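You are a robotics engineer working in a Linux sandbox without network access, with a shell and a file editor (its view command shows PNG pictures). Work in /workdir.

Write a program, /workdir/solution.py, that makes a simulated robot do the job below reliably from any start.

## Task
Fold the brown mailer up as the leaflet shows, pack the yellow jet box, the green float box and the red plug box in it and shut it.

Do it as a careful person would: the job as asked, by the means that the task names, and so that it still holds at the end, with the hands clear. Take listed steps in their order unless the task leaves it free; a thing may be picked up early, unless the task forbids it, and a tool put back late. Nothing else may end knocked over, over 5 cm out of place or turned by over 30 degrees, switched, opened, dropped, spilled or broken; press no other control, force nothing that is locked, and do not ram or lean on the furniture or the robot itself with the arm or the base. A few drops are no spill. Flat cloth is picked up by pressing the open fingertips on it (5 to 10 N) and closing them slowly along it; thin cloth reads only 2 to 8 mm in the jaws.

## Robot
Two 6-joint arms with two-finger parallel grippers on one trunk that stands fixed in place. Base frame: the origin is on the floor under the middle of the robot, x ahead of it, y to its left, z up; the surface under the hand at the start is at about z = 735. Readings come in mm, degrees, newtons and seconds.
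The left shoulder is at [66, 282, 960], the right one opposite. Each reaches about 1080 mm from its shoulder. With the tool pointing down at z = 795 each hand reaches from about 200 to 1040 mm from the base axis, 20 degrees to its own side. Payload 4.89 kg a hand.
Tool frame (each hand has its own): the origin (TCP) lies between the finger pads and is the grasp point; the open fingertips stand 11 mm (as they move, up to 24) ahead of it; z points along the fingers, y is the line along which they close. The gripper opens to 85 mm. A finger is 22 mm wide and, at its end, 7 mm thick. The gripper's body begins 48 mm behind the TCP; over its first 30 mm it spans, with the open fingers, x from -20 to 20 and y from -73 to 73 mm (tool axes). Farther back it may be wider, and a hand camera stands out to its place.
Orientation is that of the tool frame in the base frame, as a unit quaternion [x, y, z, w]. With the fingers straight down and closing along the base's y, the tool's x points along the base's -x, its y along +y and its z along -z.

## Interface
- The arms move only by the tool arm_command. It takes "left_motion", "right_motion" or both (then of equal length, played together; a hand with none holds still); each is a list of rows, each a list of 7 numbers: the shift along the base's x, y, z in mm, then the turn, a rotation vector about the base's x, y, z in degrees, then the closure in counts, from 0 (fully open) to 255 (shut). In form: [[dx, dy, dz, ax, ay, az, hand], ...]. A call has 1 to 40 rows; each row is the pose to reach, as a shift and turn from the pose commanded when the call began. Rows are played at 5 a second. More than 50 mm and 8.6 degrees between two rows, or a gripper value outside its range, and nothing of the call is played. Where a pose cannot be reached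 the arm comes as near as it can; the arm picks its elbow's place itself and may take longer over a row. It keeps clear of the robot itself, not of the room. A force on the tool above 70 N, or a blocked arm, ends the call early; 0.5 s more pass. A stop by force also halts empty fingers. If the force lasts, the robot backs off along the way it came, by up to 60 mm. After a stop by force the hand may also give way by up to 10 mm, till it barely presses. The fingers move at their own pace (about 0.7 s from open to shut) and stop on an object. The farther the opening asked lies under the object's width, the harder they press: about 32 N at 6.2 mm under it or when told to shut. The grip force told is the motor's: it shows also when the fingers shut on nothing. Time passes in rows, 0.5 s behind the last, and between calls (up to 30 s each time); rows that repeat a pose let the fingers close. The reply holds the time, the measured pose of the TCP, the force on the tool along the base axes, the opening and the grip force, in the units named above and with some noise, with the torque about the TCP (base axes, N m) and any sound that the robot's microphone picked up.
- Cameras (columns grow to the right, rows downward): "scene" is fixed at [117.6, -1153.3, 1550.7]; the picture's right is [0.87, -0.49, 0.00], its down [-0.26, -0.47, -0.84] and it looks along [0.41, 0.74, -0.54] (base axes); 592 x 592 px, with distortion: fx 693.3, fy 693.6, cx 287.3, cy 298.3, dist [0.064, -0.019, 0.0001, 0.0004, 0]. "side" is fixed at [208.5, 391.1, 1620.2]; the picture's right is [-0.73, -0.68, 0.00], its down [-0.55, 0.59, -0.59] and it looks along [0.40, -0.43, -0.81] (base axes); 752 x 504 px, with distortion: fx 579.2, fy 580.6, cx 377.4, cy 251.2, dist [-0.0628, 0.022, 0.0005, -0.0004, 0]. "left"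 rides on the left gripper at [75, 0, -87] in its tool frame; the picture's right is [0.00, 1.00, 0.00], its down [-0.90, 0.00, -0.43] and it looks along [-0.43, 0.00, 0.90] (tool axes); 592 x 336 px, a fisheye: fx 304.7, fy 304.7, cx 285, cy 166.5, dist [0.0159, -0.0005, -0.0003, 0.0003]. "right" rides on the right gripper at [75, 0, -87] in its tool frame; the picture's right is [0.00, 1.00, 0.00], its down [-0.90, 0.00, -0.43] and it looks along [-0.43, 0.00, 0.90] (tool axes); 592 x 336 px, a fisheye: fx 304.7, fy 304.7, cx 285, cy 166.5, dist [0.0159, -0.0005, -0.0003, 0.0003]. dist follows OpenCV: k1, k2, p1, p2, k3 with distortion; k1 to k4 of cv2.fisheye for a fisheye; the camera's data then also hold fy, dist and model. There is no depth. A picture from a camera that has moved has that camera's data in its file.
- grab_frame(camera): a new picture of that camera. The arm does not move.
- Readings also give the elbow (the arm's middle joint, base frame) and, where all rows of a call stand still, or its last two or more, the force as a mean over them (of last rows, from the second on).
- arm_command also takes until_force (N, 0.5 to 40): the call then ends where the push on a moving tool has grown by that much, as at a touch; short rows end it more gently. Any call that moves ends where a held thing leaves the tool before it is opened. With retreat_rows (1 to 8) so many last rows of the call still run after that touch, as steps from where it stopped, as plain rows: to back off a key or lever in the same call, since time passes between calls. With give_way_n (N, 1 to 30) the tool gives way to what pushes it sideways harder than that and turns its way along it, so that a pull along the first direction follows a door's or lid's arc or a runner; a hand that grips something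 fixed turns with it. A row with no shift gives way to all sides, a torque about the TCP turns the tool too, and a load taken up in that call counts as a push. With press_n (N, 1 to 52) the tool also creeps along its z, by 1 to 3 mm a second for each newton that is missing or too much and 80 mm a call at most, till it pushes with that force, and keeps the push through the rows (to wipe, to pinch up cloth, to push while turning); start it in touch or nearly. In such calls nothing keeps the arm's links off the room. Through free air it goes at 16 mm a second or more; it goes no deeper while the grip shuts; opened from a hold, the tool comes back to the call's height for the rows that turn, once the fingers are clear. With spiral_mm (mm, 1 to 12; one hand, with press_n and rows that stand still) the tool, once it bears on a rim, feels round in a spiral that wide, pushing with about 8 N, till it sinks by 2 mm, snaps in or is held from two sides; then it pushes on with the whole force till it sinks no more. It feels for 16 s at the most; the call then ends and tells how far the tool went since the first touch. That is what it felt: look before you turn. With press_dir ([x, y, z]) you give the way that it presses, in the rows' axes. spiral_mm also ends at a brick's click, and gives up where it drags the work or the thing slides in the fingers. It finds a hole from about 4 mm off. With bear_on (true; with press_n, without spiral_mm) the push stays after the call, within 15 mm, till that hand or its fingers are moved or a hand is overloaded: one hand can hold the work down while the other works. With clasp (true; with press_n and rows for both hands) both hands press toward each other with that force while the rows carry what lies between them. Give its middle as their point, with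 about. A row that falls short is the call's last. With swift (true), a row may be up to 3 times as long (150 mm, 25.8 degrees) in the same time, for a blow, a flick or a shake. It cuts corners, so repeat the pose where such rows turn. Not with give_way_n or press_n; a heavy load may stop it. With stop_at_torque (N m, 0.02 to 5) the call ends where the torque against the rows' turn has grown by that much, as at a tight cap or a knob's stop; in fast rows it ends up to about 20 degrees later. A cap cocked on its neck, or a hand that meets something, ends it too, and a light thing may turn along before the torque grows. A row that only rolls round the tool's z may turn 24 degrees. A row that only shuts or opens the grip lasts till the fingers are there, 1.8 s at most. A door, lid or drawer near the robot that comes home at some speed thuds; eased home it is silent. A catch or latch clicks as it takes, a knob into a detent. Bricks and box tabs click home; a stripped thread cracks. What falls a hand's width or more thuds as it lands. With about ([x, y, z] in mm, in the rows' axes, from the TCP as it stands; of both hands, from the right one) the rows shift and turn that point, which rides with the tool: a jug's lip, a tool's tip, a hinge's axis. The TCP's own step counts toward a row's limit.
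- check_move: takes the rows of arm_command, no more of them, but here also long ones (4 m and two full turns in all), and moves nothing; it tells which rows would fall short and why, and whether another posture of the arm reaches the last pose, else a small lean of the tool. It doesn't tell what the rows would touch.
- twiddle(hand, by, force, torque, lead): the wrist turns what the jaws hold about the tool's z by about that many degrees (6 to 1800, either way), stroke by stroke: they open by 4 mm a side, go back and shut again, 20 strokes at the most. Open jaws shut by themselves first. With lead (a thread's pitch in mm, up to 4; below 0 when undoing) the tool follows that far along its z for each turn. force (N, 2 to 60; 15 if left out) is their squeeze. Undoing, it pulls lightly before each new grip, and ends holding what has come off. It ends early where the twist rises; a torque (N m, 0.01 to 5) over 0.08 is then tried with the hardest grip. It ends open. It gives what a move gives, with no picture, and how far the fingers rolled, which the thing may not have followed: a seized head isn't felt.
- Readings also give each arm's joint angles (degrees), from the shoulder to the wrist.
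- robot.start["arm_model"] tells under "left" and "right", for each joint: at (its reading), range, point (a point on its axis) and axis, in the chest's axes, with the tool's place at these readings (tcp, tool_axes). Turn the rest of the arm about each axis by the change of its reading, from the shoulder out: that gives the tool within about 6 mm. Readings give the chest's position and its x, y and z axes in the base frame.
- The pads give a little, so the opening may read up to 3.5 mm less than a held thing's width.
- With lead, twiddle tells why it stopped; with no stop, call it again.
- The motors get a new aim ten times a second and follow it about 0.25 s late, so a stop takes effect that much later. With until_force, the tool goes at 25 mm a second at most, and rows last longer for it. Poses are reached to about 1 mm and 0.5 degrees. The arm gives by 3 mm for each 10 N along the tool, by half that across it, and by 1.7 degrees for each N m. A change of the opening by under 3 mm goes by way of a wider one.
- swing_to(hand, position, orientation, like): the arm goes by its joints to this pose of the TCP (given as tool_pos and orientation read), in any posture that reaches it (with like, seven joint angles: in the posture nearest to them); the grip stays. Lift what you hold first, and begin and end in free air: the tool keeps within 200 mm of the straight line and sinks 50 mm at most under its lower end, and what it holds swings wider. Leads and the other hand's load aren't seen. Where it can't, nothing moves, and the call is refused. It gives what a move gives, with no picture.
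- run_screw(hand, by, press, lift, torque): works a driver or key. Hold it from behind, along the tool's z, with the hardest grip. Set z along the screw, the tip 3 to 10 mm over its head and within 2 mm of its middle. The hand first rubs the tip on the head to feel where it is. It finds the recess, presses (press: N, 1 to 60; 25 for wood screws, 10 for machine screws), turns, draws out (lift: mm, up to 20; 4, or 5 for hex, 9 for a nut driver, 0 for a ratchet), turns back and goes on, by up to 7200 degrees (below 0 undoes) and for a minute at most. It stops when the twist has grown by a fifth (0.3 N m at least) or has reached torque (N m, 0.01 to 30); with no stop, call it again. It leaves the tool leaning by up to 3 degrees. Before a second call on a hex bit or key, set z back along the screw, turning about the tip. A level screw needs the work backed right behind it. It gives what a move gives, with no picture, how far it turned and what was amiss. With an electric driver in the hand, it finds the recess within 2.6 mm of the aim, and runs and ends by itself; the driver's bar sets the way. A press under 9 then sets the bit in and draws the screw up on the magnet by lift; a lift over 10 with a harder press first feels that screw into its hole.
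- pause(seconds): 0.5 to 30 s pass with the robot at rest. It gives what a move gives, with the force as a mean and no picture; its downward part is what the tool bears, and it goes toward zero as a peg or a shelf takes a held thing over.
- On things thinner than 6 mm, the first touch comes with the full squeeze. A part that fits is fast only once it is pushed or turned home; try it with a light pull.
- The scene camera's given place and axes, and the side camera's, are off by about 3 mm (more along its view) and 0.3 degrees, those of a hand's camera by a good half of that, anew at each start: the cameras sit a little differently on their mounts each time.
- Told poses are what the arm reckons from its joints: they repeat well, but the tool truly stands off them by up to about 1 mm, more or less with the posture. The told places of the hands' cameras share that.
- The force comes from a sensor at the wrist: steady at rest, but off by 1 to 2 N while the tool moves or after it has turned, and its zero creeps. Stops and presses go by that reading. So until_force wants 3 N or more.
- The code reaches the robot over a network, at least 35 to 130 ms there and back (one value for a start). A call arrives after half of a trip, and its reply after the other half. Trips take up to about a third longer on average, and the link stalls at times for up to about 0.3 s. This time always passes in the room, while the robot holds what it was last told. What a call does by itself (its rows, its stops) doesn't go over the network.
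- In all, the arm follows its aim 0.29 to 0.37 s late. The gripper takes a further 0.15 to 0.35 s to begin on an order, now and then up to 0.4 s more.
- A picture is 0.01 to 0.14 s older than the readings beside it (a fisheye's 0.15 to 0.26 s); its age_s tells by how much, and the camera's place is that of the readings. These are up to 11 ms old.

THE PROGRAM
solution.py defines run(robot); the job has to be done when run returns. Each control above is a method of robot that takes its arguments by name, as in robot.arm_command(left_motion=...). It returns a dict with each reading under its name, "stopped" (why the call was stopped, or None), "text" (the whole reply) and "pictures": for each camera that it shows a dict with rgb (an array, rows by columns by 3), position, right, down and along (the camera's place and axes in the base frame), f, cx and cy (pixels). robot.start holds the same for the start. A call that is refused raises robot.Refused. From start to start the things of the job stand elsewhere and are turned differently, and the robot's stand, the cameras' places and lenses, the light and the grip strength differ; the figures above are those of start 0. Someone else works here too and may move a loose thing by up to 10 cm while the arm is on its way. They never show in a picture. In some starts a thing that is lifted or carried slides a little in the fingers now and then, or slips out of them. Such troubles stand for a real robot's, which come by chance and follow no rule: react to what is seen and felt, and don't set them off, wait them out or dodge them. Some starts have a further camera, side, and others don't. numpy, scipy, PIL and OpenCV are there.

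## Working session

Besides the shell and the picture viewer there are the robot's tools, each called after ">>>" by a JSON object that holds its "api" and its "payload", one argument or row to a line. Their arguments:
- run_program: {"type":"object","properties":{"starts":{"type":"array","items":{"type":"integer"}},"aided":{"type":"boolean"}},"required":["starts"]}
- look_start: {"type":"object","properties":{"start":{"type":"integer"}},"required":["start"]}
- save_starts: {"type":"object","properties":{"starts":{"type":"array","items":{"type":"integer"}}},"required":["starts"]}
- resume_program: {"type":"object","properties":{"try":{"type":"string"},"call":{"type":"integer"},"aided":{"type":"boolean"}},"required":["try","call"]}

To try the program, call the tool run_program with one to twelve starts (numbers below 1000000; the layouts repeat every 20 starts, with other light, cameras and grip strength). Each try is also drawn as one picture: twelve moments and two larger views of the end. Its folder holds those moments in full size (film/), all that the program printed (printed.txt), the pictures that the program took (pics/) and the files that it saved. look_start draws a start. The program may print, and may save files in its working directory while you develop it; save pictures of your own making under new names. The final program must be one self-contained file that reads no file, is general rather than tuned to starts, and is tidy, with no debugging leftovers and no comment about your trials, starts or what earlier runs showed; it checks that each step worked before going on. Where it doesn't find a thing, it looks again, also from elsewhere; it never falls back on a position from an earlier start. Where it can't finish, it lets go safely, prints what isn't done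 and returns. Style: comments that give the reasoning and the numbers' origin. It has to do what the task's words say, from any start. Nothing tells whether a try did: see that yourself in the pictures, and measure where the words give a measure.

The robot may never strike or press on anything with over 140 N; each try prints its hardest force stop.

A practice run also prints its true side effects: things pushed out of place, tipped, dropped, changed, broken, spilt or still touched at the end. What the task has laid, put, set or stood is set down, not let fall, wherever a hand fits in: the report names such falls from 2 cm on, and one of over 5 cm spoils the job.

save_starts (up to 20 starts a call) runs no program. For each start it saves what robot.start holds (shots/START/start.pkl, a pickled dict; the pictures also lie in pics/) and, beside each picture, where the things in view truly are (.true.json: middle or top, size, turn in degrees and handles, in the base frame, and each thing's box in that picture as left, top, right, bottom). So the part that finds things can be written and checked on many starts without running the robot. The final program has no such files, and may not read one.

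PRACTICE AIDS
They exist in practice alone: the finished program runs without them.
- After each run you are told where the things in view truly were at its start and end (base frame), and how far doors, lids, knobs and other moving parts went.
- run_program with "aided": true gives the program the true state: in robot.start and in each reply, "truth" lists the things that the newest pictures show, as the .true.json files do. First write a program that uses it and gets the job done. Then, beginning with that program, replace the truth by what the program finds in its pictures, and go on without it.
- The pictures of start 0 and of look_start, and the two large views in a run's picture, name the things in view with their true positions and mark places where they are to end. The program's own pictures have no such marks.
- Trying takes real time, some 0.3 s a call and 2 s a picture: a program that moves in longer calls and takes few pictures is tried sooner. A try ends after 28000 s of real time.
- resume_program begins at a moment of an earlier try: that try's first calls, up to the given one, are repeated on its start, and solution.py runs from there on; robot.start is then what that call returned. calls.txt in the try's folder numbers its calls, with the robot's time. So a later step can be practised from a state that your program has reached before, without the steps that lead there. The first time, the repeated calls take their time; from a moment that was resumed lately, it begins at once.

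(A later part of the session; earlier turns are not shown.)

>>> {"api": "run_program", "payload": {
  "starts": [7,9,18,16,19],
  "aided": true
}}

```text
start 7: the program ran to its end; ended at 68 s after 53 calls; force stops 0; side effects: none; picture: runs/030_start7/film.png
truly, at the start (base frame, mm): brown mailer middle [640.0, -17.0, 736.0], turned 141.0 degrees; yellow jet box middle [795.0, 95.0, 743.0], turned -68.0 degrees; brown mailer inside top [638.0, -20.0, 738.0], turned 141.0 degrees; green float box middle [558.0, 214.0, 747.0], turned -175.0 degrees; red plug box middle [554.0, -410.0, 746.0], turned -62.0 degrees; mailer leaflet middle [833.0, -444.0, 868.0], turned -88.0 degrees; brown mailer right inner wall middle [490.0, 103.0, 736.0], turned to 0.0 degrees (shut 90.0, open 0.0); brown mailer right wall top middle [518.0, 81.0, 736.0], turned to 0.0 degrees (shut 90.0, open 0.0); brown mailer right front ear middle [609.0, 118.0, 736.0], turned to -0.0 degrees (shut 90.0, open 0.0); brown mailer right outer wall middle [546.0, 59.0, 736.0], turned to -0.0 degrees (shut 90.0, open 0.0); brown mailer left lid wing middle [611.0, -214.0, 736.0], turned to 0.0 degrees (shut 90.0, open 0.0); brown mailer left back ear middle [671.0, -151.0, 736.0], turned to 0.0 degrees (shut 90.0, open 0.0); brown mailer right back ear middle [502.0, -15.0, 736.0], turned to 0.0 degrees (shut 90.0, open 0.0); brown mailer front wall middle [694.0, 50.0, 736.0], turned to 0.0 degrees (shut 90.0, open 0.0); brown mailer tuck flap middle [482.0, -214.0, 736.0], turned to -0.0 degrees (shut 90.0, open 0.0); brown mailer left inner wall middle [790.0, -137.0, 736.0], turned to 0.0 degrees (shut 90.0, open 0.0)
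truly, at the end (base frame, mm): brown mailer middle [640.0, -17.0, 736.0], turned 141.0 degrees; yellow jet box middle [870.0, 85.0, 743.0], turned -81.0 degrees; brown mailer inside top [638.0, -20.0, 738.0], turned 141.0 degrees; green float box middle [558.0, 214.0, 747.0], turned -175.0 degrees; red plug box middle [554.0, -410.0, 746.0], turned -62.0 degrees; brown mailer right front ear middle [609.0, 118.0, 736.0], turned to -0.0 degrees (shut 90.0, open 0.0); brown mailer front wall middle [694.0, 50.0, 736.0], turned to 0.0 degrees (shut 90.0, open 0.0)
truly, parts that move: brown mailer right inner wall turns from 90 (shut) to 0 (open) degrees: 0 at the start, 0 to 0 on the way, 0 at the end; brown mailer right wall top turns from 90 (shut) to 0 (open) degrees: 0 at the start, 0 to 0 on the way, 0 at the end; brown mailer right front ear turns from 90 (shut) to 0 (open) degrees: -0 at the start, -0 to -0 on the way, -0 at the end; brown mailer right outer wall turns from 90 (shut) to 0 (open) degrees: -0 at the start, -0 to -0 on the way, -0 at the end; brown mailer left lid wing turns from 90 (shut) to 0 (open) degrees: 0 at the start, 0 to 0 on the way, 0 at the end; brown mailer left back ear turns from 90 (shut) to 0 (open) degrees: 0 at the start, 0 to 0 on the way, 0 at the end; brown mailer right back ear turns from 90 (shut) to 0 (open) degrees: 0 at the start, 0 to 0 on the way, 0 at the end; brown mailer front wall turns from 90 (shut) to 0 (open) degrees: 0 at the start, 0 to 0 on the way, 0 at the end
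Could not lay the blank ready: the fingers measure 0.0 mm, not the yellow jet box
Could not lay the blank ready: the yellow jet box is not where it was last seen
ABORT lay the blank ready the red plug box was not found

start 9: the program ran to its end; ended at 193 s after 106 calls; force stops 1, the hardest at 70 N; side effects: parts mailer is still touched; picture: runs/030_start9/film.png
truly, at the start (base frame, mm): brown mailer middle [748.0, 52.0, 736.0], turned 130.0 degrees; yellow jet box middle [554.0, 302.0, 743.0], turned 82.0 degrees; brown mailer inside top [745.0, 50.0, 738.0], turned 130.0 degrees; green float box middle [672.0, 425.0, 747.0], turned -128.0 degrees; red plug box middle [562.0, -338.0, 746.0], turned 147.0 degrees; brown mailer tuck flap middle [553.0, -109.0, 736.0], turned to -0.0 degrees (shut 90.0, open 0.0); brown mailer right inner wall middle [625.0, 200.0, 736.0], turned to 0.0 degrees (shut 90.0, open 0.0); brown mailer lid middle [616.0, -57.0, 736.0], turned to -0.0 degrees (shut 90.0, open 0.0); brown mailer right wall top middle [648.0, 173.0, 736.0], turned to 0.0 degrees (shut 90.0, open 0.0); brown mailer left lid wing middle [680.0, -135.0, 736.0], turned to 0.0 degrees (shut 90.0, open 0.0); brown mailer right lid wing middle [551.0, 21.0, 736.0], turned to 0.0 degrees (shut 90.0, open 0.0); brown mailer right outer wall middle [671.0, 146.0, 736.0], turned to -0.0 degrees (shut 90.0, open 0.0); brown mailer back wall middle [681.0, -3.0, 736.0], turned to -0.0 degrees (shut 90.0, open 0.0); brown mailer right front ear middle [744.0, 190.0, 736.0], turned to -0.0 degrees (shut 90.0, open 0.0); brown mailer left back ear middle [752.0, -86.0, 736.0], turned to 0.0 degrees (shut 90.0, open 0.0); brown mailer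 right back ear middle [613.0, 82.0, 736.0], turned to 0.0 degrees (shut 90.0, open 0.0)
truly, at the end (base frame, mm): brown mailer middle [559.0, 40.0, 736.0], turned -90.0 degrees; yellow jet box middle [550.0, 415.0, 743.0], turned 0.0 degrees; brown mailer inside top [563.0, 40.0, 738.0], turned -90.0 degrees; green float box middle [672.0, 425.0, 747.0], turned -128.0 degrees; red plug box middle [562.0, -338.0, 746.0], turned 147.0 degrees; brown mailer lid middle [731.0, 39.0, 737.0], turned to 0.0 degrees (shut 90.0, open 0.0); brown mailer front wall middle [473.0, 41.0, 737.0], turned to 0.1 degrees (shut 90.0, open 0.0); brown mailer tuck flap middle [812.0, 38.0, 737.0], turned to -0.0 degrees (shut 90.0, open 0.0); brown mailer right front ear middle [473.0, -68.0, 737.0], turned to 0.1 degrees (shut 90.0, open 0.0); brown mailer right outer wall middle [558.0, -81.0, 737.0], turned to 0.1 degrees (shut 90.0, open 0.0); brown mailer left lid wing middle [731.0, 139.0, 737.0], turned to 0.5 degrees (shut 90.0, open 0.0); brown mailer right wall top middle [558.0, -117.0, 737.0], turned to 0.1 degrees (shut 90.0, open 0.0); brown mailer right lid wing middle [730.0, -62.0, 737.0], turned to 1.3 degrees (shut 90.0, open 0.0); brown mailer back wall middle [646.0, 39.0, 737.0], turned to -0.0 degrees (shut 90.0, open 0.0); brown mailer right back ear middle [644.0, -70.0, 737.0], turned to 0.1 degrees (shut 90.0, open 0.0); brown mailer right inner wall middle [558.0, -152.0, 737.0], turned to 0.0 degrees (shut 90.0, open 0.0)
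truly, parts that move: brown mailer tuck flap turns from 90 (shut) to 0 (open) degrees: -0 at the start, -0 to 0.4 on the way, -0 at the end; brown mailer right inner wall turns from 90 (shut) to 0 (open) degrees: 0 at the start, 0 to 0 on the way, 0 at the end; brown mailer lid turns from 90 (shut) to 0 (open) degrees: -0 at the start, -0 to 0.1 on the way, 0 at the end; brown mailer right wall top turns from 90 (shut) to 0 (open) degrees: 0 at the start, 0 to 0.1 on the way, 0.1 at the end; brown mailer left lid wing turns from 90 (shut) to 0 (open) degrees: 0 at the start, 0 to 0.5 on the way, 0.5 at the end; brown mailer right lid wing turns from 90 (shut) to 0 (open) degrees: 0 at the start, 0 to 1.3 on the way, 1.3 at the end; brown mailer right outer wall turns from 90 (shut) to 0 (open) degrees: -0 at the start, -0 to 0.2 on the way, 0.1 at the end; brown mailer back wall turns from 90 (shut) to 0 (open) degrees: -0 at the start, -0.1 to -0 on the way, -0 at the end
Could not lay the blank ready: stopped in row 12 (right hand): the force on the tool passed its limit at 70 N (the readings are from after the stop); the commanded pose is now the measured one
Could not raise the back wall: the fingers measure 0.0 mm, not the tuck
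ABORT raise the back wall the fingers measure 0.0 mm, not the tuck

start 18: the program ran to its end; ended at 627 s after 312 calls; force stops 0; side effects: none; picture: runs/030_start18/film.png
truly, at the start (base frame, mm): brown mailer middle [550.0, -152.0, 736.0], turned -76.0 degrees; yellow jet box middle [514.0, 236.0, 743.0], turned -92.0 degrees; brown mailer inside top [554.0, -151.0, 738.0], turned -76.0 degrees; green float box middle [727.0, 135.0, 747.0], turned -3.0 degrees; red plug box middle [524.0, -465.0, 746.0], turned 140.0 degrees; mailer leaflet middle [795.0, -492.0, 868.0], turned -89.0 degrees; brown mailer right inner wall middle [598.0, -338.0, 736.0], turned to 0.0 degrees (shut 90.0, open 0.0); brown mailer right wall top middle [589.0, -304.0, 736.0], turned to 0.0 degrees (shut 90.0, open 0.0); brown mailer left inner wall middle [502.0, 34.0, 736.0], turned to 0.0 degrees (shut 90.0, open 0.0); brown mailer right back ear middle [660.0, -236.0, 736.0], turned to 0.0 degrees (shut 90.0, open 0.0); brown mailer right outer wall middle [580.0, -269.0, 736.0], turned to -0.0 degrees (shut 90.0, open 0.0); brown mailer left wall top middle [511.0, 0.0, 736.0], turned to 0.0 degrees (shut 90.0, open 0.0); brown mailer right lid wing middle [741.0, -207.0, 736.0], turned to 0.0 degrees (shut 90.0, open 0.0); brown mailer left back ear middle [605.0, -26.0, 736.0], turned to 0.0 degrees (shut 90.0, open 0.0); brown mailer left outer wall middle [520.0, -35.0, 736.0], turned to -0.0 degrees (shut 90.0, open 0.0); brown mailer right front ear middle [495.0, -279.0, 736.0], turned to -0.0 degrees (shut 90.0, open 0.0)
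truly, at the end (base frame, mm): brown mailer middle [475.0, -62.0, 736.0], turned -94.0 degrees; yellow jet box middle [478.0, -45.0, 746.0], turned 173.0 degrees; brown mailer inside top [479.0, -62.0, 738.0], turned -94.0 degrees; green float box middle [477.0, -45.0, 767.0], turned -4.0 degrees; red plug box middle [476.0, -92.0, 749.0], turned 176.0 degrees; brown mailer left wall top middle [480.0, 23.0, 802.0], turned to 88.5 degrees (shut 90.0, open 0.0); brown mailer right wall top middle [469.0, -147.0, 802.0], turned to 86.6 degrees (shut 90.0, open 0.0); brown mailer left outer wall middle [480.0, 27.0, 769.0], turned to 89.6 degrees (shut 90.0, open 0.0); brown mailer right outer wall middle [469.0, -150.0, 769.0], turned to 89.6 degrees (shut 90.0, open 0.0); brown mailer left lid wing middle [483.0, 15.0, 775.0], turned to 90.5 degrees (shut 90.0, open 0.0); brown mailer right lid wing middle [473.0, -138.0, 775.0], turned to 90.9 degrees (shut 90.0, open 0.0); brown mailer left inner wall middle [480.0, 20.0, 770.0], turned to 90.9 degrees (shut 90.0, open 0.0); brown mailer left front ear middle [450.0, 25.0, 768.0], turned to 89.5 degrees (shut 90.0, open 0.0); brown mailer right inner wall middle [470.0, -143.0, 770.0], turned to 92.7 degrees (shut 90.0, open 0.0); brown mailer right front ear middle [439.0, -145.0, 768.0], turned to 89.5 degrees (shut 90.0, open 0.0); brown mailer left back ear middle [510.0, 21.0, 768.0], turned to 89.5 degrees (shut 90.0, open 0.0)
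truly, parts that move: brown mailer right inner wall turns from 90 (shut) to 0 (open) degrees: 0 at the start, 0 to 129.4 on the way, 92.7 at the end; brown mailer right wall top turns from 90 (shut) to 0 (open) degrees: 0 at the start, -1 to 88 on the way, 86.6 at the end; brown mailer left inner wall turns from 90 (shut) to 0 (open) degrees: 0 at the start, 0 to 129.2 on the way, 90.9 at the end; brown mailer right back ear turns from 90 (shut) to 0 (open) degrees: 0 at the start, -74.2 to 157.4 on the way, 89.4 at the end; brown mailer right outer wall turns from 90 (shut) to 0 (open) degrees: -0 at the start, -0 to 90.4 on the way, 89.6 at the end; brown mailer left wall top turns from 90 (shut) to 0 (open) degrees: 0 at the start, 0 to 89.7 on the way, 88.5 at the end; brown mailer right lid wing turns from 90 (shut) to 0 (open) degrees: 0 at the start, 0 to 160.4 on the way, 90.9 at the end; brown mailer left back ear turns from 90 (shut) to 0 (open) degrees: 0 at the start, -74.2 to 154 on the way, 89.5 at the end
Could not lock the right side wall: its tabs did not click
The mailer is folded, packed and shut.

start 16: the program ran to its end; ended at 584 s after 299 calls; force stops 0; side effects: none; picture: runs/030_start16/film.png
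truly, at the start (base frame, mm): brown mailer middle [649.0, 125.0, 736.0], turned -82.0 degrees; yellow jet box middle [675.0, 502.0, 743.0], turned 157.0 degrees; brown mailer inside top [653.0, 125.0, 738.0], turned -82.0 degrees; green float box middle [550.0, 420.0, 747.0], turned -153.0 degrees; red plug box middle [565.0, -117.0, 746.0], turned -165.0 degrees; brown mailer right front ear middle [579.0, 6.0, 736.0], turned to -0.0 degrees (shut 90.0, open 0.0); brown mailer right outer wall middle [665.0, 5.0, 736.0], turned to -0.0 degrees (shut 90.0, open 0.0); brown mailer right wall top middle [670.0, -31.0, 736.0], turned to 0.0 degrees (shut 90.0, open 0.0); brown mailer front wall middle [564.0, 113.0, 736.0], turned to 0.0 degrees (shut 90.0, open 0.0); brown mailer right inner wall middle [675.0, -65.0, 736.0], turned to 0.0 degrees (shut 90.0, open 0.0); brown mailer left inner wall middle [623.0, 315.0, 736.0], turned to 0.0 degrees (shut 90.0, open 0.0); brown mailer right back ear middle [748.0, 29.0, 736.0], turned to 0.0 degrees (shut 90.0, open 0.0); brown mailer left wall top middle [628.0, 280.0, 736.0], turned to 0.0 degrees (shut 90.0, open 0.0); brown mailer back wall middle [735.0, 137.0, 736.0], turned to -0.0 degrees (shut 90.0, open 0.0); brown mailer left front ear middle [550.0, 221.0, 736.0], turned to -0.0 degrees (shut 90.0, open 0.0); brown mailer left outer wall middle [633.0, 245.0, 736.0], turned to -0.0 degrees (shut 90.0, open 0.0)
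truly, at the end (base frame, mm): brown mailer middle [565.0, 149.0, 736.0], turned -86.0 degrees; yellow jet box middle [567.0, 167.0, 746.0], turned -176.0 degrees; brown mailer inside top [569.0, 149.0, 738.0], turned -86.0 degrees; green float box middle [574.0, 168.0, 767.0], turned -175.0 degrees; red plug box middle [569.0, 122.0, 749.0], turned -175.0 degrees; brown mailer right wall top middle [571.0, 64.0, 802.0], turned to 79.6 degrees (shut 90.0, open 0.0); brown mailer left wall top middle [558.0, 234.0, 802.0], turned to 86.0 degrees (shut 90.0, open 0.0); brown mailer left outer wall middle [558.0, 237.0, 769.0], turned to 89.6 degrees (shut 90.0, open 0.0); brown mailer right outer wall middle [571.0, 61.0, 769.0], turned to 89.7 degrees (shut 90.0, open 0.0); brown mailer left lid wing middle [561.0, 226.0, 775.0], turned to 89.2 degrees (shut 90.0, open 0.0); brown mailer right lid wing middle [572.0, 73.0, 775.0], turned to 90.5 degrees (shut 90.0, open 0.0); brown mailer right inner wall middle [571.0, 68.0, 771.0], turned to 99.6 degrees (shut 90.0, open 0.0); brown mailer left inner wall middle [558.0, 230.0, 770.0], turned to 93.3 degrees (shut 90.0, open 0.0); brown mailer left front ear middle [528.0, 232.0, 768.0], turned to 89.5 degrees (shut 90.0, open 0.0); brown mailer right front ear middle [541.0, 62.0, 768.0], turned to 89.5 degrees (shut 90.0, open 0.0); brown mailer left back ear middle [588.0, 236.0, 767.0], turned to 89.5 degrees (shut 90.0, open 0.0)
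truly, parts that move: brown mailer right front ear turns from 90 (shut) to 0 (open) degrees: -0 at the start, -67.4 to 159.7 on the way, 89.5 at the end; brown mailer right outer wall turns from 90 (shut) to 0 (open) degrees: -0 at the start, -0 to 90.5 on the way, 89.7 at the end; brown mailer right wall top turns from 90 (shut) to 0 (open) degrees: 0 at the start, -0.9 to 81.3 on the way, 79.6 at the end; brown mailer front wall turns from 90 (shut) to 0 (open) degrees: 0 at the start, 0 to 160.2 on the way, 89.9 at the end; brown mailer right inner wall turns from 90 (shut) to 0 (open) degrees: 0 at the start, 0 to 133.4 on the way, 99.6 at the end; brown mailer left inner wall turns from 90 (shut) to 0 (open) degrees: 0 at the start, 0 to 101.7 on the way, 93.3 at the end; brown mailer right back ear turns from 90 (shut) to 0 (open) degrees: 0 at the start, -74 to 152.6 on the way, 89.5 at the end; brown mailer left wall top turns from 90 (shut) to 0 (open) degrees: 0 at the start, -0.9 to 93.3 on the way, 86 at the end
Could not lay the blank ready: the fingers measure 0.0 mm, not the green float box
The mailer is folded, packed and shut.

start 19: the program ran to its end; ended at 539 s after 271 calls; force stops 0; side effects: none; picture: runs/030_start19/film.png
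truly, at the start (base frame, mm): brown mailer middle [644.0, -53.0, 736.0], turned -87.0 degrees; yellow jet box middle [722.0, 230.0, 743.0], turned 161.0 degrees; brown mailer inside top [648.0, -53.0, 738.0], turned -87.0 degrees; green float box middle [859.0, 140.0, 747.0], turned 47.0 degrees; red plug box middle [689.0, -352.0, 746.0], turned 159.0 degrees; brown mailer right inner wall middle [654.0, -245.0, 736.0], turned to 0.0 degrees (shut 90.0, open 0.0); brown mailer right wall top middle [652.0, -210.0, 736.0], turned to 0.0 degrees (shut 90.0, open 0.0); brown mailer right outer wall middle [650.0, -174.0, 736.0], turned to -0.0 degrees (shut 90.0, open 0.0); brown mailer right front ear middle [564.0, -166.0, 736.0], turned to -0.0 degrees (shut 90.0, open 0.0); brown mailer right back ear middle [734.0, -158.0, 736.0], turned to 0.0 degrees (shut 90.0, open 0.0); brown mailer left inner wall middle [634.0, 139.0, 736.0], turned to 0.0 degrees (shut 90.0, open 0.0); brown mailer left wall top middle [636.0, 103.0, 736.0], turned to 0.0 degrees (shut 90.0, open 0.0); brown mailer left front ear middle [553.0, 51.0, 736.0], turned to -0.0 degrees (shut 90.0, open 0.0); brown mailer left outer wall middle [637.0, 68.0, 736.0], turned to -0.0 degrees (shut 90.0, open 0.0); mailer leaflet middle [925.0, -431.0, 868.0], turned -90.0 degrees; brown mailer right lid wing middle [820.0, -145.0, 736.0], turned to 0.0 degrees (shut 90.0, open 0.0)
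truly, at the end (base frame, mm): brown mailer middle [606.0, -4.0, 736.0], turned -93.0 degrees; yellow jet box middle [609.0, 13.0, 746.0], turned 176.0 degrees; brown mailer inside top [610.0, -5.0, 738.0], turned -93.0 degrees; green float box middle [610.0, 12.0, 767.0], turned -4.0 degrees; brown mailer left wall top middle [611.0, 81.0, 801.0], turned to 90.8 degrees (shut 90.0, open 0.0); brown mailer right wall top middle [602.0, -89.0, 802.0], turned to 88.8 degrees (shut 90.0, open 0.0); brown mailer left outer wall middle [611.0, 84.0, 769.0], turned to 89.6 degrees (shut 90.0, open 0.0); brown mailer right outer wall middle [601.0, -93.0, 769.0], turned to 89.6 degrees (shut 90.0, open 0.0); brown mailer left lid wing middle [614.0, 72.0, 775.0], turned to 90.9 degrees (shut 90.0, open 0.0); brown mailer right lid wing middle [605.0, -81.0, 775.0], turned to 90.2 degrees (shut 90.0, open 0.0); brown mailer left inner wall middle [611.0, 77.0, 769.0], turned to 88.5 degrees (shut 90.0, open 0.0); brown mailer left front ear middle [581.0, 82.0, 768.0], turned to 89.5 degrees (shut 90.0, open 0.0); brown mailer right inner wall middle [602.0, -86.0, 770.0], turned to 90.6 degrees (shut 90.0, open 0.0); brown mailer right front ear middle [571.0, -88.0, 768.0], turned to 89.5 degrees (shut 90.0, open 0.0); brown mailer left back ear middle [641.0, 79.0, 768.0], turned to 89.5 degrees (shut 90.0, open 0.0); brown mailer right back ear middle [632.0, -91.0, 768.0], turned to 89.5 degrees (shut 90.0, open 0.0)
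truly, parts that move: brown mailer right inner wall turns from 90 (shut) to 0 (open) degrees: 0 at the start, 0 to 109.1 on the way, 90.6 at the end; brown mailer right wall top turns from 90 (shut) to 0 (open) degrees: 0 at the start, -0.8 to 91.1 on the way, 88.8 at the end; brown mailer right outer wall turns from 90 (shut) to 0 (open) degrees: -0 at the start, -0 to 90.4 on the way, 89.6 at the end; brown mailer right front ear turns from 90 (shut) to 0 (open) degrees: -0 at the start, -71.4 to 158.2 on the way, 89.5 at the end; brown mailer right back ear turns from 90 (shut) to 0 (open) degrees: 0 at the start, -71.5 to 152.8 on the way, 89.5 at the end; brown mailer left inner wall turns from 90 (shut) to 0 (open) degrees: 0 at the start, 0 to 110 on the way, 88.5 at the end; brown mailer left wall top turns from 90 (shut) to 0 (open) degrees: 0 at the start, 0 to 92 on the way, 90.8 at the end; brown mailer left front ear turns from 90 (shut) to 0 (open) degrees: -0 at the start, -71.4 to 158.6 on the way, 89.5 at the end
The mailer is folded, packed and shut.
```

```bash
cd /workdir; mkdir -p bak; cp -r src bak/src_030; cut -c1-170 runs/030_start7/log.txt | sed -n '6,50p' | grep -v let_go; echo;  cut -c1-210 runs/030_start9/log.txt | sed -n '18,100p' | grep -v -e let_go -e scan_t
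```

```text
8 park+11 t=10 |l[-188,46,300] e[0.1,0.6,-0.4] F[0,0,0] o85.3 |r[290,59,300] e[0.6,-0.1,-0.1] F[0,0,0] o85.3 
9 aim_at_item+4 t=12 |l[-188,45,150] e[0.1,-0.0,0.4] F[0,0,0] o85.3 
ITEM 4 yel [2.9 1.  0. ]
11 aim_at_item+4 t=15 |l[-190,54,59] e[-0.1,0.7,-0.7] F[3,1,1] o85.3 
ITEM 5 yel [ 3.8 -2.4  0. ]
13 pick+3 t=17 |l[-187,57,37] e[0.4,-0.0,0.4] F[2,1,1] o75.3 yel=[864,87,743,-77,0]
14 pick+4 t=19 |l[-189,58,6] e[-1.0,0.9,3.8] F[-1,-1,8] o76.7 
15 pick+6 t=21 |l[-187,57,2] e[0.7,0.1,0.0] F[0,0,0] o0.0 yel=[870,85,743,-81,0]
SETBACK lay the blank ready the fingers measure 0.0 mm, not the yellow jet box
STEP 0 lay the blank ready try 1 call 22 real 31
23 scan_table+2 t=33 |l[-102,122,299] e[-92.0,-73.4,-0.6] F[1,0,0] o85.3 |r[132,-75,328] e[142.3,119.7,28.1] F[-1,-3,-2] o85.3 
24 scan_table+3 t=37 |l[-379,-224,370] e[-92.0,-73.1,-0.5] F[-4,-1,-2] o85.3 |r[321,347,398] e[142.0,119.6,27.7] F[1,3,2] o85.3 
27 scan_table+3 t=40 |l[-221,-418,369] e[-92.0,-73.3,-0.8] F[-4,-2,-2] o84.8 |r[478,152,398] e[141.4,119.4,27.7] F[1,3,2] o85.3 
LOOK [6, 7, 8, 9] x-2.8 y-4.5 yaw+0.2  misfit=0.076
30 park+11 t=44 |l[-309,44,300] e[-91.4,-73.1,-0.5] F[-4,-1,-2] o85.3 |r[429,174,328] e[142.1,118.9,28.2] F[1,3,2] o85.3 
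31 aim_at_item+4 t=46 |l[-310,44,149] e[-92.4,-72.9,-0.8] F[-3,-1,-2] o84.8 
ITEM 10 yel [0.9 2.7 1. ]
33 aim_at_item+4 t=49 |l[-324,41,59] e[-92.5,-73.2,-0.9] F[-1,0,0] o84.8 
ITEM 11 yel [ 1.  13.2 -2. ]
35 aim_at_item+4 t=50 |l[-333,34,59] e[-93.0,-72.9,-0.6] F[0,0,0] o85.3 
ITEM 12 yel [ 2.9 -0.6  0. ]
37 aim_at_item+4 t=52 |l[-323,45,59] e[-92.3,-72.6,-0.6] F[-1,0,0] o85.3 
ITEM 13 yel [ 1.4 11.8 -2. ]
SETBACK lay the blank ready the yellow jet box is not where it was last seen
STEP 0 lay the blank ready try 2 call 45 real 66
46 scan_table+2 t=65 |l[-372,-8,299] e[-361.6,-202.9,-0.9] F[-2,-1,-1] o85.3 |r[523,254,407] e[532.3,449.2,106.6] F[3,5,4] o85.3 
47 scan_table+3 t=66 |l[-392,-31,303] e[-47.2,165.6,-67.2] F[-1,-1,-1] o85.3 |r[522,255,406] e[289.7,-12.0,36.4] F[2,5,4] o85.3 TXT:right hand out of reach, approached as
50 scan_table+3 t=67 |l[-369,-59,303] e[-181.2,332.0,-67.0] F[-2,0,-1] o84.8 |r[528,246,407] e[139.2,173.4,36.9] F[2,5,4] o85.3 TXT:right hand out of reach, approached as
LOOK [14, 15, 16, 17] x+1.1 y-1.7 yaw+0.4  misfit=0.045
SETBACK lay the blank ready the red plug box was not found

20 park+18 t=30 |l[-80,-405,300] e[0.2,-0.3,0.3] F[0,0,0] o51.9 
21 lay_ready+16 t=33 |l[-39,-179,300] e[0.9,-0.1,0.2] F[-1,0,0] o84.7 |r[137,38,300] e[-0.3,-0.1,-0.2] F[0,0,0] o85.1 
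LOOK [6, 7] x-2.5 y-0.8 yaw-0.6  misfit=0.007
24 drag+8 t=37 |l[-47,-25,3] e[0.0,0.4,2.6] F[-1,-1,5] o0.0 |r[136,25,3] e[-0.0,-0.2,3.0] F[-1,0,10] o0.0 
25 drag+9 t=43 |l[-1,-154,3] e[-0.7,-0.6,2.4] F[-1,-2,9] o0.0 |r[23,36,3] e[1.4,0.5,3.1] F[8,0,11] o0.0 x=741 y=137 yaw=-103
26 drag+10 t=44 |l[0,-154,40] e[0.6,-0.6,-0.2] F[2,-1,1] o0.0 |r[21,36,40] e[-0.4,0.2,-0.3] F[1,0,0] o0.0 
27 lay_ready+16 t=47 |l[-39,-178,300] e[0.1,0.0,0.1] F[0,0,0] o85.1 |r[138,39,300] e[-0.3,0.6,-0.0] F[0,0,0] o85.1 
LOOK [8, 9] x-2.7 y-0.4 yaw-0.1  misfit=0.003
30 drag+8 t=51 |l[-43,35,3] e[0.7,-0.4,2.7] F[-1,0,6] o0.0 |r[133,-35,3] e[-0.3,-0.0,3.2] F[1,0,8] o0.0 
31 drag+9 t=57 |l[18,-132,3] e[-1.2,0.5,2.7] F[-2,0,8] o0.0 |r[149,8,4] e[-0.3,1.5,3.3] F[2,0,8] o0.0 x=702 y=134 yaw=-80
32 drag+10 t=58 |l[20,-133,40] e[0.2,-0.4,-0.6] F[1,-2,2] o0.0 |r[150,7,40] e[0.7,0.2,-0.7] F[1,-1,0] o0.0 
33 lay_ready+16 t=60 |l[-62,-95,300] e[0.4,0.0,-0.2] F[0,0,0] o85.1 |r[211,-31,300] e[0.5,-0.1,-0.0] F[0,0,0] o84.7 
LOOK [10, 11] x-2.4 y-0.4 yaw-0.2  misfit=0.005
36 drag+8 t=64 |l[-22,67,3] e[0.2,0.2,2.5] F[1,3,6] o0.0 |r[112,-67,4] e[-0.4,0.4,3.4] F[0,0,10] o0.0 
37 drag+9 t=67 |l[-39,41,3] e[-23.9,182.3,3.1] F[0,1,1] o0.0 |r[124,-55,5] e[-32.2,-4.2,4.5] F[-2,3,5] o4.8 STOP:stopped in row 12 (right hand): the force on the tool passed its limit x=690 y=135 yaw=-73
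SETBACK lay the blank ready stopped in row 12 (right hand): the force on the tool passed its limit at 70 N (the readings are from after the stop); the commanded pose is now the measured one
STEP 0 lay the blank ready try 1 call 44 real 106
LOOK [12, 13, 14, 15] x-1.9 y-1.5 yaw-0.2  misfit=0.022
52 drag+8 t=91 |l[-18,62,3] e[-5.1,-12.2,2.8] F[-1,1,6] o0.0 |r[104,-75,3] e[0.2,-0.7,3.1] F[1,0,8] o0.0 
53 drag+9 t=98 |l[-37,-135,3] e[-5.7,-10.4,2.5] F[-1,2,10] o0.0 |r[152,-70,4] e[1.1,1.0,3.8] F[1,0,9] o0.0 x=607 y=90 yaw=-32
54 drag+10 t=99 |l[-37,-137,40] e[-5.5,-12.7,-0.5] F[0,-2,1] o0.0 |r[151,-71,40] e[0.4,-0.1,-0.3] F[1,-1,0] o0.0 
55 lay_ready+16 t=102 |l[-97,-23,299] e[-5.5,-12.8,-0.7] F[0,0,1] o85.1 |r[177,-91,299] e[0.5,-0.6,-0.9] F[0,0,0] o85.1 
LOOK [16, 17] x-2.6 y-0.3 yaw-0.2  misfit=0.002
58 drag+8 t=106 |l[6,85,3] e[-12.6,-6.4,2.9] F[-3,0,9] o0.0 |r[72,-92,3] e[0.7,-0.6,3.0] F[0,-1,9] o0.0 
59 drag+9 t=111 |l[-57,16,3] e[-11.1,-4.0,2.6] F[2,3,10] o0.0 |r[95,-106,3] e[0.0,0.3,3.1] F[-2,0,10] o0.0 x=579 y=61 yaw=-13
60 drag+10 t=112 |l[-59,14,39] e[-12.1,-5.9,-1.1] F[-1,-1,1] o0.0 |r[95,-108,40] e[0.2,-1.2,-0.7] F[0,-1,0] o0.0 
61 lay_ready+16 t=114 |l[-60,93,300] e[-12.0,-5.9,-0.4] F[0,-1,0] o85.1 |r[101,-139,299] e[-0.1,-1.0,-0.7] F[1,0,0] o85.1 
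LOOK [18, 19] x-1.9 y-0.1 yaw-0.3  misfit=0.002
64 drag+8 t=118 |l[21,92,3] e[-13.6,-1.8,2.8] F[-3,0,9] o0.0 |r[56,-95,4] e[-0.1,-0.8,3.5] F[-1,-2,11] o0.0 
65 drag+9 t=121 |l[-16,74,3] e[-12.5,-0.8,2.6] F[0,1,8] o0.0 |r[61,-103,4] e[0.2,0.6,3.3] F[-1,4,8] o0.0 x=564 y=47 yaw=-3
66 drag+10 t=122 |l[-17,73,40] e[-13.4,-1.5,-0.6] F[-1,-1,1] o0.0 |r[61,-105,39] e[-0.0,-0.6,-1.3] F[0,0,0] o0.0 
67 lay_ready+16 t=125 |l[-22,128,299] e[-13.2,-1.4,-0.8] F[0,0,0] o85.1 |r[55,-144,299] e[-0.2,-0.8,-0.6] F[1,0,0] o85.1 
LOOK [20, 21] x-2.3 y-0.7 yaw-0.1  misfit=0.002
70 drag+8 t=128 |l[30,95,3] e[-13.2,0.6,2.5] F[-2,1,8] o0.0 |r[48,-96,3] e[0.1,-0.5,3.1] F[-2,-3,9] o0.0 
71 drag+9 t=131 |l[21,92,3] e[-12.1,1.5,2.6] F[2,2,7] o0.0 |r[48,-98,3] e[0.4,0.4,3.1] F[0,1,9] o0.0 x=561 y=43 yaw=-1
72 drag+10 t=132 |l[19,91,39] e[-14.0,1.0,-1.1] F[-1,-1,1] o0.0 |r[47,-99,39] e[-0.5,-0.5,-0.9] F[0,-1,0] o0.0 x=560
73 lay_ready+16 t=134 |l[3,138,299] e[-13.9,0.7,-0.9] F[0,0,1] o85.1 |r[32,-143,299] e[-0.1,-0.8,-0.9] F[0,-1,-1] o85.1 
LOOK [22, 23] x-1.7 y-0.7 yaw-0.0  misfit=0.002
76 calibrate+3 t=138 |l[-33,162,239] e[-13.4,1.3,-0.6] F[-4,0,3] o85.1 |r[-20,-161,239] e[0.3,-0.7,-0.9] F[5,2,1] o85.1 
79 calibrate+3 t=144 |l[6,161,149] e[-13.5,1.6,-1.0] F[5,1,-2] o85.1 |r[20,-161,149] e[-0.3,-0.8,-1.0] F[-5,-4,-1] o85.1 
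82 calibrate+5 t=148 |l[-23,196,184] e[-13.6,1.6,-0.7] F[0,0,2] o85.1 |r[-11,-196,184] e[-0.4,-0.5,-1.0] F[0,0,0] o85.1 
LOOK [24, 25, 26, 27, 28, 29] x-0.2 y-0.7 yaw+0.0  misfit=0.009
MOUNT [[np.float64(0.36), np.float64(-0.57), np.float64(3.12), np.float64(0.01), np.float64(-0.11), np.float64(0.11)], [np.float64(0.1), np.float64(0.78), np.float64(1.09), np.float64(-0.24), np.float64(-0.02),
STEP 1 raise the back wall try 0 call 84 real 209
85 raise_back_w+19 t=152 |l[237,1,-4] e[-13.1,1.1,2.3] F[4,1,2] o76.8 |r[-24,-36,11] e[-0.4,-1.0,9.9] F[-3,-6,24] o0.0 
86 raise_back_w+21 t=154 |l[227,1,-4] e[-12.5,1.4,2.4] F[6,2,3] o76.8 
87 raise_back_w+22 t=157 |l[207,1,35] e[-13.8,1.2,-0.7] F[4,1,-2] o76.3 
88 raise_back_w+24 t=158 |l[234,1,13] e[-14.2,1.6,-0.7] F[4,1,-2] o76.3 
89 raise_back_w+25 t=161 |l[173,1,24] e[-13.6,1.5,-0.3] F[4,1,-2] o76.3 
90 raise_back_w+27 t=163 |l[209,1,34] e[-13.9,1.4,-0.4] F[4,1,-2] o0.0 
91 pinch_card+1 t=164 |l[209,1,34] e[-13.9,1.4,-0.2] F[4,1,-3] o0.0 
SETBACK raise the back wall the fingers measure 0.0 mm, not the tuck
STEP 1 raise the back wall try 1 call 98 real 243
99 raise_back_w+19 t=182 |l[238,1,-4] e[-12.2,1.7,2.2] F[5,2,4] o76.8 |r[-24,-36,11] e[-0.7,-0.8,9.8] F[-4,-6,24] o0.0 
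100 raise_back_w+21 t=183 |l[227,1,-4] e[-11.1,1.4,2.3] F[8,1,3] o77.2 
101 raise_back_w+22 t=186 |l[207,1,34] e[-13.0,1.4,-0.6] F[4,1,-2] o75.9 
102 raise_back_w+24 t=187 |l[234,1,13] e[-13.6,1.6,-1.1] F[4,1,-2] o75.9 
103 raise_back_w+25 t=190 |l[174,2,23] e[-12.8,2.1,-0.4] F[5,1,-2] o75.9 
104 raise_back_w+27 t=192 |l[210,2,33] e[-13.2,1.8,-1.3] F[4,1,-2] o0.0 
105 pinch_card+1 t=192 |l[210,1,33] e[-13.2,1.7,-1.2] F[4,1,-2] o0.0 
SETBACK raise the back wall the fingers measure 0.0 mm, not the tuck
```

View /workdir/runs/030_start19/film.png

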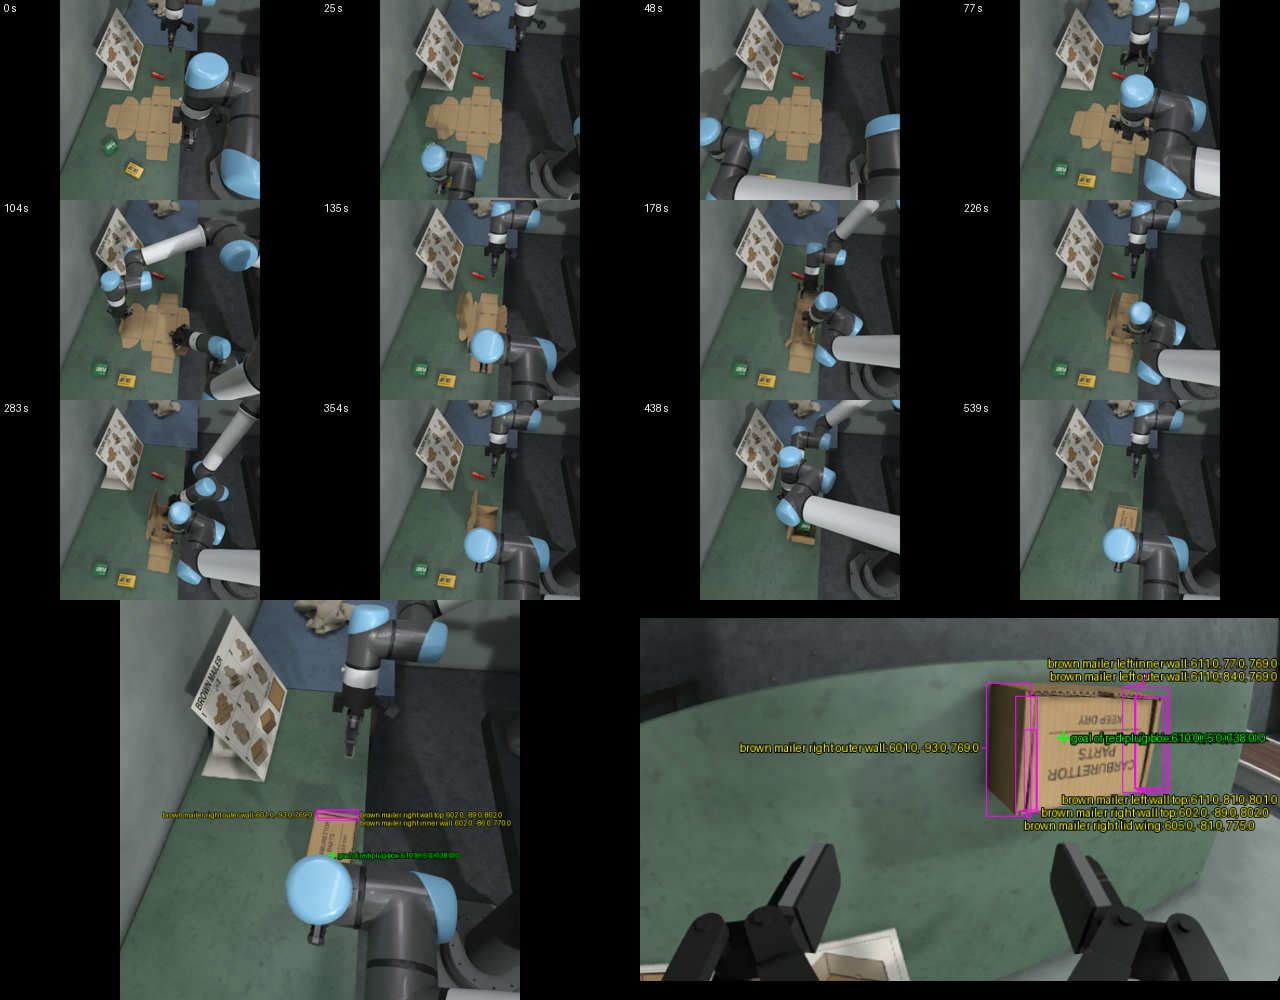

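```bash
cd /workdir; grep -h let_go runs/030_start7/log.txt | sed -n '7p;14p' | cut -c1-600; grep -h '^47 ' runs/030_start7/log.txt | cut -c130-600;  grep -h let_go runs/030_start9/log.txt | head -7| cut -c1-500; python3 - <<'EOF'
import cv2,glob,numpy as np
print(sorted(glob.glob('/workdir/runs/030_start9/film/*')))
EOF
grep -B3 -A4 'SETB' runs/030_start16/log.txt | cut -c1-150 | head -5;  grep -A22 'STEP 7 .* try 0' runs/030_start18/log.txt | cut -c1-170 | tail -19; grep -A18 'STEP 7 .* try 1' runs/030_start18/log.txt | cut -c1-170 | tail -15
```

```text
22 let_go+9 t=32 |l[-102,122,299] e[-91.7,-73.3,-0.6] F[1,0,0] o85.3 |r[132,-75,328] e[142.1,119.4,28.0] F[-1,-3,-2] o85.3 TXT:left hand out of reach, approached as far as the arm can: row 9 (row 9: joint 3 at its end (1 is at the shoulder); short by 12.0 mm and 3.0 degrees) 
45 let_go+9 t=64 |l[-372,-8,299] e[-361.7,-203.1,-0.9] F[-2,0,-1] o84.8 |r[523,254,407] e[532.7,448.9,106.6] F[2,5,4] o85.3 TXT:right hand out of reach, approached as far as the arm can: row 3 (row 3: joint 6 at its end (1 is at the shoulder); short by 16.0 mm and 6.0 degrees) 
XT:right hand out of reach, approached as far as the arm can: row 1 (row 1: joint 6 at its end (1 is at the shoulder); short by 30.0 mm and 7.0 degrees) 
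38 let_go+5 t=69 |l[-38,42,4] e[0.6,0.5,1.0] F[1,2,3] o20.0 
39 let_go+6 t=70 |l[-48,46,62] e[0.1,0.4,-0.1] F[0,1,0] o20.0 
40 let_go+7 t=72 |l[-48,46,300] e[-0.1,-0.5,-0.3] F[0,1,0] o20.0 
41 let_go+5 t=73 |r[125,-56,5] e[0.6,-0.3,0.6] F[-1,2,5] o20.0 x=688 y=131
42 let_go+6 t=75 |r[134,-61,62] e[1.1,-0.1,-1.0] F[0,2,0] o20.0 
43 let_go+7 t=77 |r[134,-61,299] e[1.1,-0.5,-1.6] F[0,1,1] o20.0 
44 let_go+9 t=79 |l[-13,182,299] e[-3.6,-12.7,-1.1] F[0,4,-2] o85.1 |r[-9,-195,299] e[1.1,0.0,-0.6] F[-2,5,1] o85.1 TXT:left hand out of reach, approached as far as the arm can: row 8 (row 8: joint 3 at its end (1 is at the shoulder); short by 14.0 mm and 5.0 degrees) 
['/workdir/runs/030_start9/film/00_0s.png', '/workdir/runs/030_start9/film/01_14s.png', '/workdir/runs/030_start9/film/02_33s.png', '/workdir/runs/030_start9/film/03_51s.png', '/workdir/runs/030_start9/film/04_70s.png', '/workdir/runs/030_start9/film/05_83s.png', '/workdir/runs/030_start9/film/06_106s.png', '/workdir/runs/030_start9/film/07_118s.png', '/workdir/runs/030_start9/film/08_144s.png', '/workdir/runs/030_start9/film/09_161s.png', '/workdir/runs/030_start9/film/10_192s.png', '/workdir/runs/030_start9/film/11_193s.png']
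26 pick+3 t=36 |l[-61,303,40] e[0.3,0.3,0.1] F[0,0,0] o80.3 gre=[600,436,747,-156,0]
27 pick+4 t=39 |l[-60,303,6] e[0.4,0.3,0.7] F[0,0,0] o80.3 
28 pick+6 t=41 |l[-60,303,5] e[0.3,0.4,0.5] F[0,0,0] o0.0 
SETBACK lay the blank ready the fingers measure 0.0 mm, not the green float box
29 let_go+5 t=42 |l[-60,303,5] e[0.1,-0.0,0.1] F[0,1,0] o19.9 
136 roll_side_wa+19 t=278 |r[3,-235,0] e[-0.3,0.3,0.3] F[0,-1,1] o0.0 
137 roll_side_wa+20 t=280 |r[3,-227,0] e[0.4,-2.2,0.6] F[1,-8,0] o0.0 y=-62 yaw=-1
138 roll_side_wa+21 t=282 |r[3,-197,55] e[0.4,-0.6,1.5] F[0,-4,4] o0.0 Ri=42 Rt=16
139 roll_side_wa+22 t=284 |r[2,-235,26] e[-0.6,0.6,0.0] F[-1,1,-1] o0.0 Ri=18 Rt=4
140 roll_side_wa+23 t=288 |r[3,-160,68] e[0.0,0.1,0.2] F[0,-1,-1] o29.9 Ri=34 Rt=13 Ro=38
141 roll_side_wa+26 t=289 |r[3,-109,67] e[0.3,0.3,0.5] F[-1,-1,0] o62.0 Ri=32 Ro=74
142 roll_side_wa+27 t=291 |r[3,-68,65] e[0.0,-0.5,0.7] F[0,-2,0] o62.0 x=481 Ri=39 Rt=17 Rbe=90 Ro=90 Rfe=90
143 roll_side_wa+28 t=294 |r[3,-69,55] e[-0.1,0.2,1.3] F[0,0,1] o42.0 Ri=78 Rt=30
144 roll_side_wa+29 t=296 |r[3,-74,36] e[0.1,0.4,0.6] F[-1,0,0] o32.3 Ri=115 Rt=28
145 roll_side_wa+31 t=299 |r[16,-75,22] e[0.2,-0.1,1.9] F[1,-5,6] o37.2 Ri=128
146 roll_side_wa+33 t=301 |l[-54,48,41] e[-0.1,-0.2,3.4] F[-3,-1,0] o2.9 |r[15,-79,23] e[0.1,0.7,0.3] F[-1,0,0] o27.5 STOP:stopped in row 6 (right hand): the held thing l
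147 roll_side_wa+33 t=303 |l[-53,47,41] e[0.8,-0.5,3.4] F[-3,-1,6] o3.3 |r[15,-79,23] e[-0.1,0.4,0.1] F[0,0,0] o24.4 Rt=34
148 roll_side_wa+33 t=305 |r[15,-83,24] e[0.1,0.5,-1.1] F[-1,1,-1] o13.6 x=481 Ri=125 Rt=49
149 roll_side_wa+34 t=307 |r[15,-85,25] e[0.2,0.1,-0.7] F[0,-2,-1] o9.9 Ri=121 Rt=58
150 roll_side_wa+35 t=308 |l[-53,48,42] e[1.1,-0.3,3.6] F[-2,0,0] o2.9 |r[15,-86,19] e[0.2,-0.2,18.8] F[-1,-1,-2] o9.2 STOP:stopped in row 5 (right hand): the held thing 
151 roll_side_wa+35 t=312 |l[-53,47,41] e[0.7,-0.6,3.3] F[-1,-1,7] o2.9 |r[14,-84,15] e[-0.4,1.0,14.9] F[-5,-2,37] o11.7 yaw=-2 tilt=0 Ri=108 Rt=70
152 roll_side_wa+36 t=313 |r[14,-85,15] e[-0.5,0.8,4.0] F[-3,2,10] o11.2 
153 roll_side_wa+37 t=315 |r[14,-86,16] e[-0.8,-0.0,5.0] F[0,-2,2] o24.4 Ri=110 Rt=63
154 roll_side_wa+38 t=317 |r[15,-85,101] e[-0.1,-0.1,0.7] F[-1,-1,0] o24.0 Ri=75 Rt=38 Rbe=87 Ro=52 Rfe=87
171 roll_side_wa+19 t=343 |r[3,-235,0] e[0.2,0.3,0.6] F[-1,0,0] o0.0 
172 roll_side_wa+20 t=344 |r[2,-224,0] e[-0.7,0.1,0.6] F[0,-1,0] o0.0 
173 roll_side_wa+21 t=347 |r[3,-196,53] e[-0.3,-0.2,0.6] F[0,-1,0] o0.0 
174 roll_side_wa+22 t=349 |r[3,-235,26] e[-0.5,0.5,0.9] F[0,0,0] o0.0 x=480
175 roll_side_wa+23 t=353 |r[3,-160,69] e[-0.5,-0.2,1.1] F[-1,0,-2] o29.9 
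176 roll_side_wa+26 t=354 |r[2,-109,67] e[-0.6,0.1,0.8] F[0,0,-1] o62.0 
177 roll_side_wa+27 t=356 |r[2,-68,65] e[-0.6,-0.0,0.9] F[-1,-1,-1] o62.0 Rbe=89 Ro=88 Rfe=89
178 roll_side_wa+28 t=358 |r[3,-70,55] e[-0.3,-0.8,1.0] F[-1,-1,0] o42.5 y=-62
179 roll_side_wa+29 t=361 |r[2,-74,36] e[-0.6,-0.3,0.9] F[-1,-1,1] o31.7 Ri=98 Rt=47 Ro=89
180 roll_side_wa+31 t=363 |r[15,-76,22] e[-0.5,-0.5,1.4] F[-1,-1,2] o36.7 y=-63 Ri=105 Rt=51
181 roll_side_wa+33 t=366 |r[15,-80,25] e[-0.3,-0.3,1.4] F[-1,-1,0] o22.9 Ri=113
182 roll_side_wa+33 t=368 |r[15,-84,26] e[0.3,0.3,0.4] F[-1,-2,0] o11.2 y=-62 Ri=121 Rt=56
183 roll_side_wa+34 t=369 |r[15,-85,25] e[0.2,0.3,0.2] F[-2,0,0] o9.2 y=-63 Rt=60
184 roll_side_wa+35 t=372 |r[14,-85,13] e[-0.4,0.3,13.1] F[-1,-2,32] o9.7 TXT:heard: click, click Ri=92 Rt=88
185 roll_side_wa+36 t=374 |r[14,-85,14] e[-0.4,0.1,2.6] F[-2,2,4] o9.7 
```

```bash
cd /workdir; for d in 029_start0 029_start5 029_start2 030_start18 030_start16 030_start19; do echo $d; grep -hE 'drag\+(8|9)' runs/$d/log.txt | cut -d' ' -f4- | sed 's/ o0.0//g' | cut -c1-150; done
```

```text
029_start0
|l[54,95,3] e[0.5,0.2,2.6] F[-2,1,7] |r[36,-95,3] e[0.1,-0.0,2.8] F[-1,0,7] 
|l[49,154,3] e[0.9,1.0,2.6] F[0,4,7] |r[-3,-30,3] e[1.4,0.1,2.7] F[4,-1,8] x=609 y=-12 yaw=2
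|l[47,95,3] e[0.4,0.1,2.7] F[0,1,6] |r[43,-95,3] e[0.2,0.0,2.7] F[-1,-1,7] 
|l[45,109,3] e[1.1,0.9,2.4] F[1,2,7] |r[33,-82,3] e[1.5,0.3,2.5] F[5,1,8] x=604 y=-1 yaw=1
029_start5
|l[9,88,3] e[-0.0,0.1,3.0] F[-3,-1,9] |r[81,-87,3] e[0.3,0.4,2.4] F[-1,-1,7] 
|l[-108,-80,3] e[-0.2,1.2,2.8] F[1,5,7] |r[66,-156,3] e[-0.4,-0.2,2.4] F[-1,-2,7] x=518 y=126 yaw=-19
|l[29,94,3] e[-0.2,-0.1,2.8] F[-2,0,8] |r[61,-93,3] e[0.4,0.4,2.7] F[-1,0,7] 
|l[-27,54,3] e[0.2,1.0,2.8] F[1,4,8] |r[61,-114,3] e[-0.2,0.5,2.7] F[-2,1,7] x=490 y=104 yaw=-7
|l[39,95,3] e[-0.1,-0.0,2.5] F[1,-1,7] |r[51,-95,3] e[0.3,0.1,2.6] F[-2,-1,7] 
|l[20,85,3] e[1.2,0.5,2.9] F[4,2,7] |r[52,-101,3] e[-0.0,0.8,2.8] F[-1,2,6] x=483 y=96 yaw=-3
029_start2
|l[38,95,3] e[-0.0,0.2,2.7] F[-1,0,5] |r[52,-95,2] e[0.2,0.3,2.2] F[0,-1,4] 
|l[-40,148,3] e[0.9,0.6,2.6] F[3,1,5] |r[-2,-37,3] e[-0.5,1.0,2.3] F[-1,1,6] x=658 y=94 yaw=-2
|l[44,96,3] e[0.3,0.7,2.9] F[-1,0,6] |r[47,-95,3] e[0.3,0.1,2.3] F[-1,-1,4] 
|l[24,102,3] e[1.2,0.5,2.9] F[3,2,5] |r[32,-88,2] e[0.1,-0.3,2.0] F[1,-1,4] x=645 y=99 yaw=0
030_start18
|l[56,95,3] e[-0.9,0.2,3.1] F[-1,1,6] |r[33,-94,3] e[-0.1,0.3,2.3] F[-2,0,7] 
|l[27,187,3] e[-0.6,0.4,2.7] F[-1,2,8] |r[-41,10,3] e[0.9,0.6,2.4] F[2,0,5] x=500 y=-86 yaw=8
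|l[51,95,3] e[-0.8,-0.1,3.0] F[-1,1,7] |r[38,-94,3] e[0.1,0.7,2.5] F[-2,0,6] x=500
|l[42,117,3] e[-0.4,0.4,3.0] F[0,2,8] |r[4,-69,3] e[1.8,0.2,2.4] F[2,2,6] x=481 y=-66 yaw=3
|l[46,95,3] e[-1.3,-0.3,2.8] F[-1,1,7] |r[43,-95,3] e[-0.2,0.0,2.5] F[-1,0,6] 
|l[45,101,3] e[-0.1,0.2,2.9] F[0,1,7] |r[33,-89,3] e[1.7,0.4,2.4] F[2,1,6] x=477 y=-61 yaw=1
030_start16
|l[52,95,3] e[-0.0,-0.2,2.8] F[-1,1,6] |r[39,-95,3] e[0.6,-0.0,2.9] F[-1,-1,6] 
|l[-24,122,3] e[-0.3,0.8,2.8] F[0,4,8] |r[-60,-65,3] e[1.0,0.0,2.8] F[2,-1,7] x=577 y=142 yaw=4
|l[48,95,3] e[-0.0,-0.3,2.8] F[1,-1,8] |r[42,-95,3] e[0.0,0.0,2.9] F[-2,-1,7] 
|l[36,98,3] e[-0.1,0.8,2.7] F[0,3,7] |r[18,-92,3] e[0.5,-0.3,2.7] F[3,-2,6] x=564 y=145 yaw=2
030_start19
|l[47,95,4] e[-0.1,0.1,3.5] F[-2,2,6] |r[42,-95,2] e[-0.3,-0.3,2.2] F[-2,0,8] 
|l[13,148,3] e[1.2,1.3,3.2] F[0,3,7] |r[0,-42,3] e[1.5,0.8,2.5] F[3,2,8] x=613 y=-11 yaw=2
|l[46,95,3] e[0.1,0.3,3.1] F[-2,2,6] |r[44,-94,3] e[0.0,0.6,2.6] F[0,0,6] 
|l[40,105,3] e[1.3,0.8,3.1] F[2,0,6] |r[31,-85,2] e[0.4,0.3,2.2] F[3,1,7] x=605 y=-3 yaw=1
```

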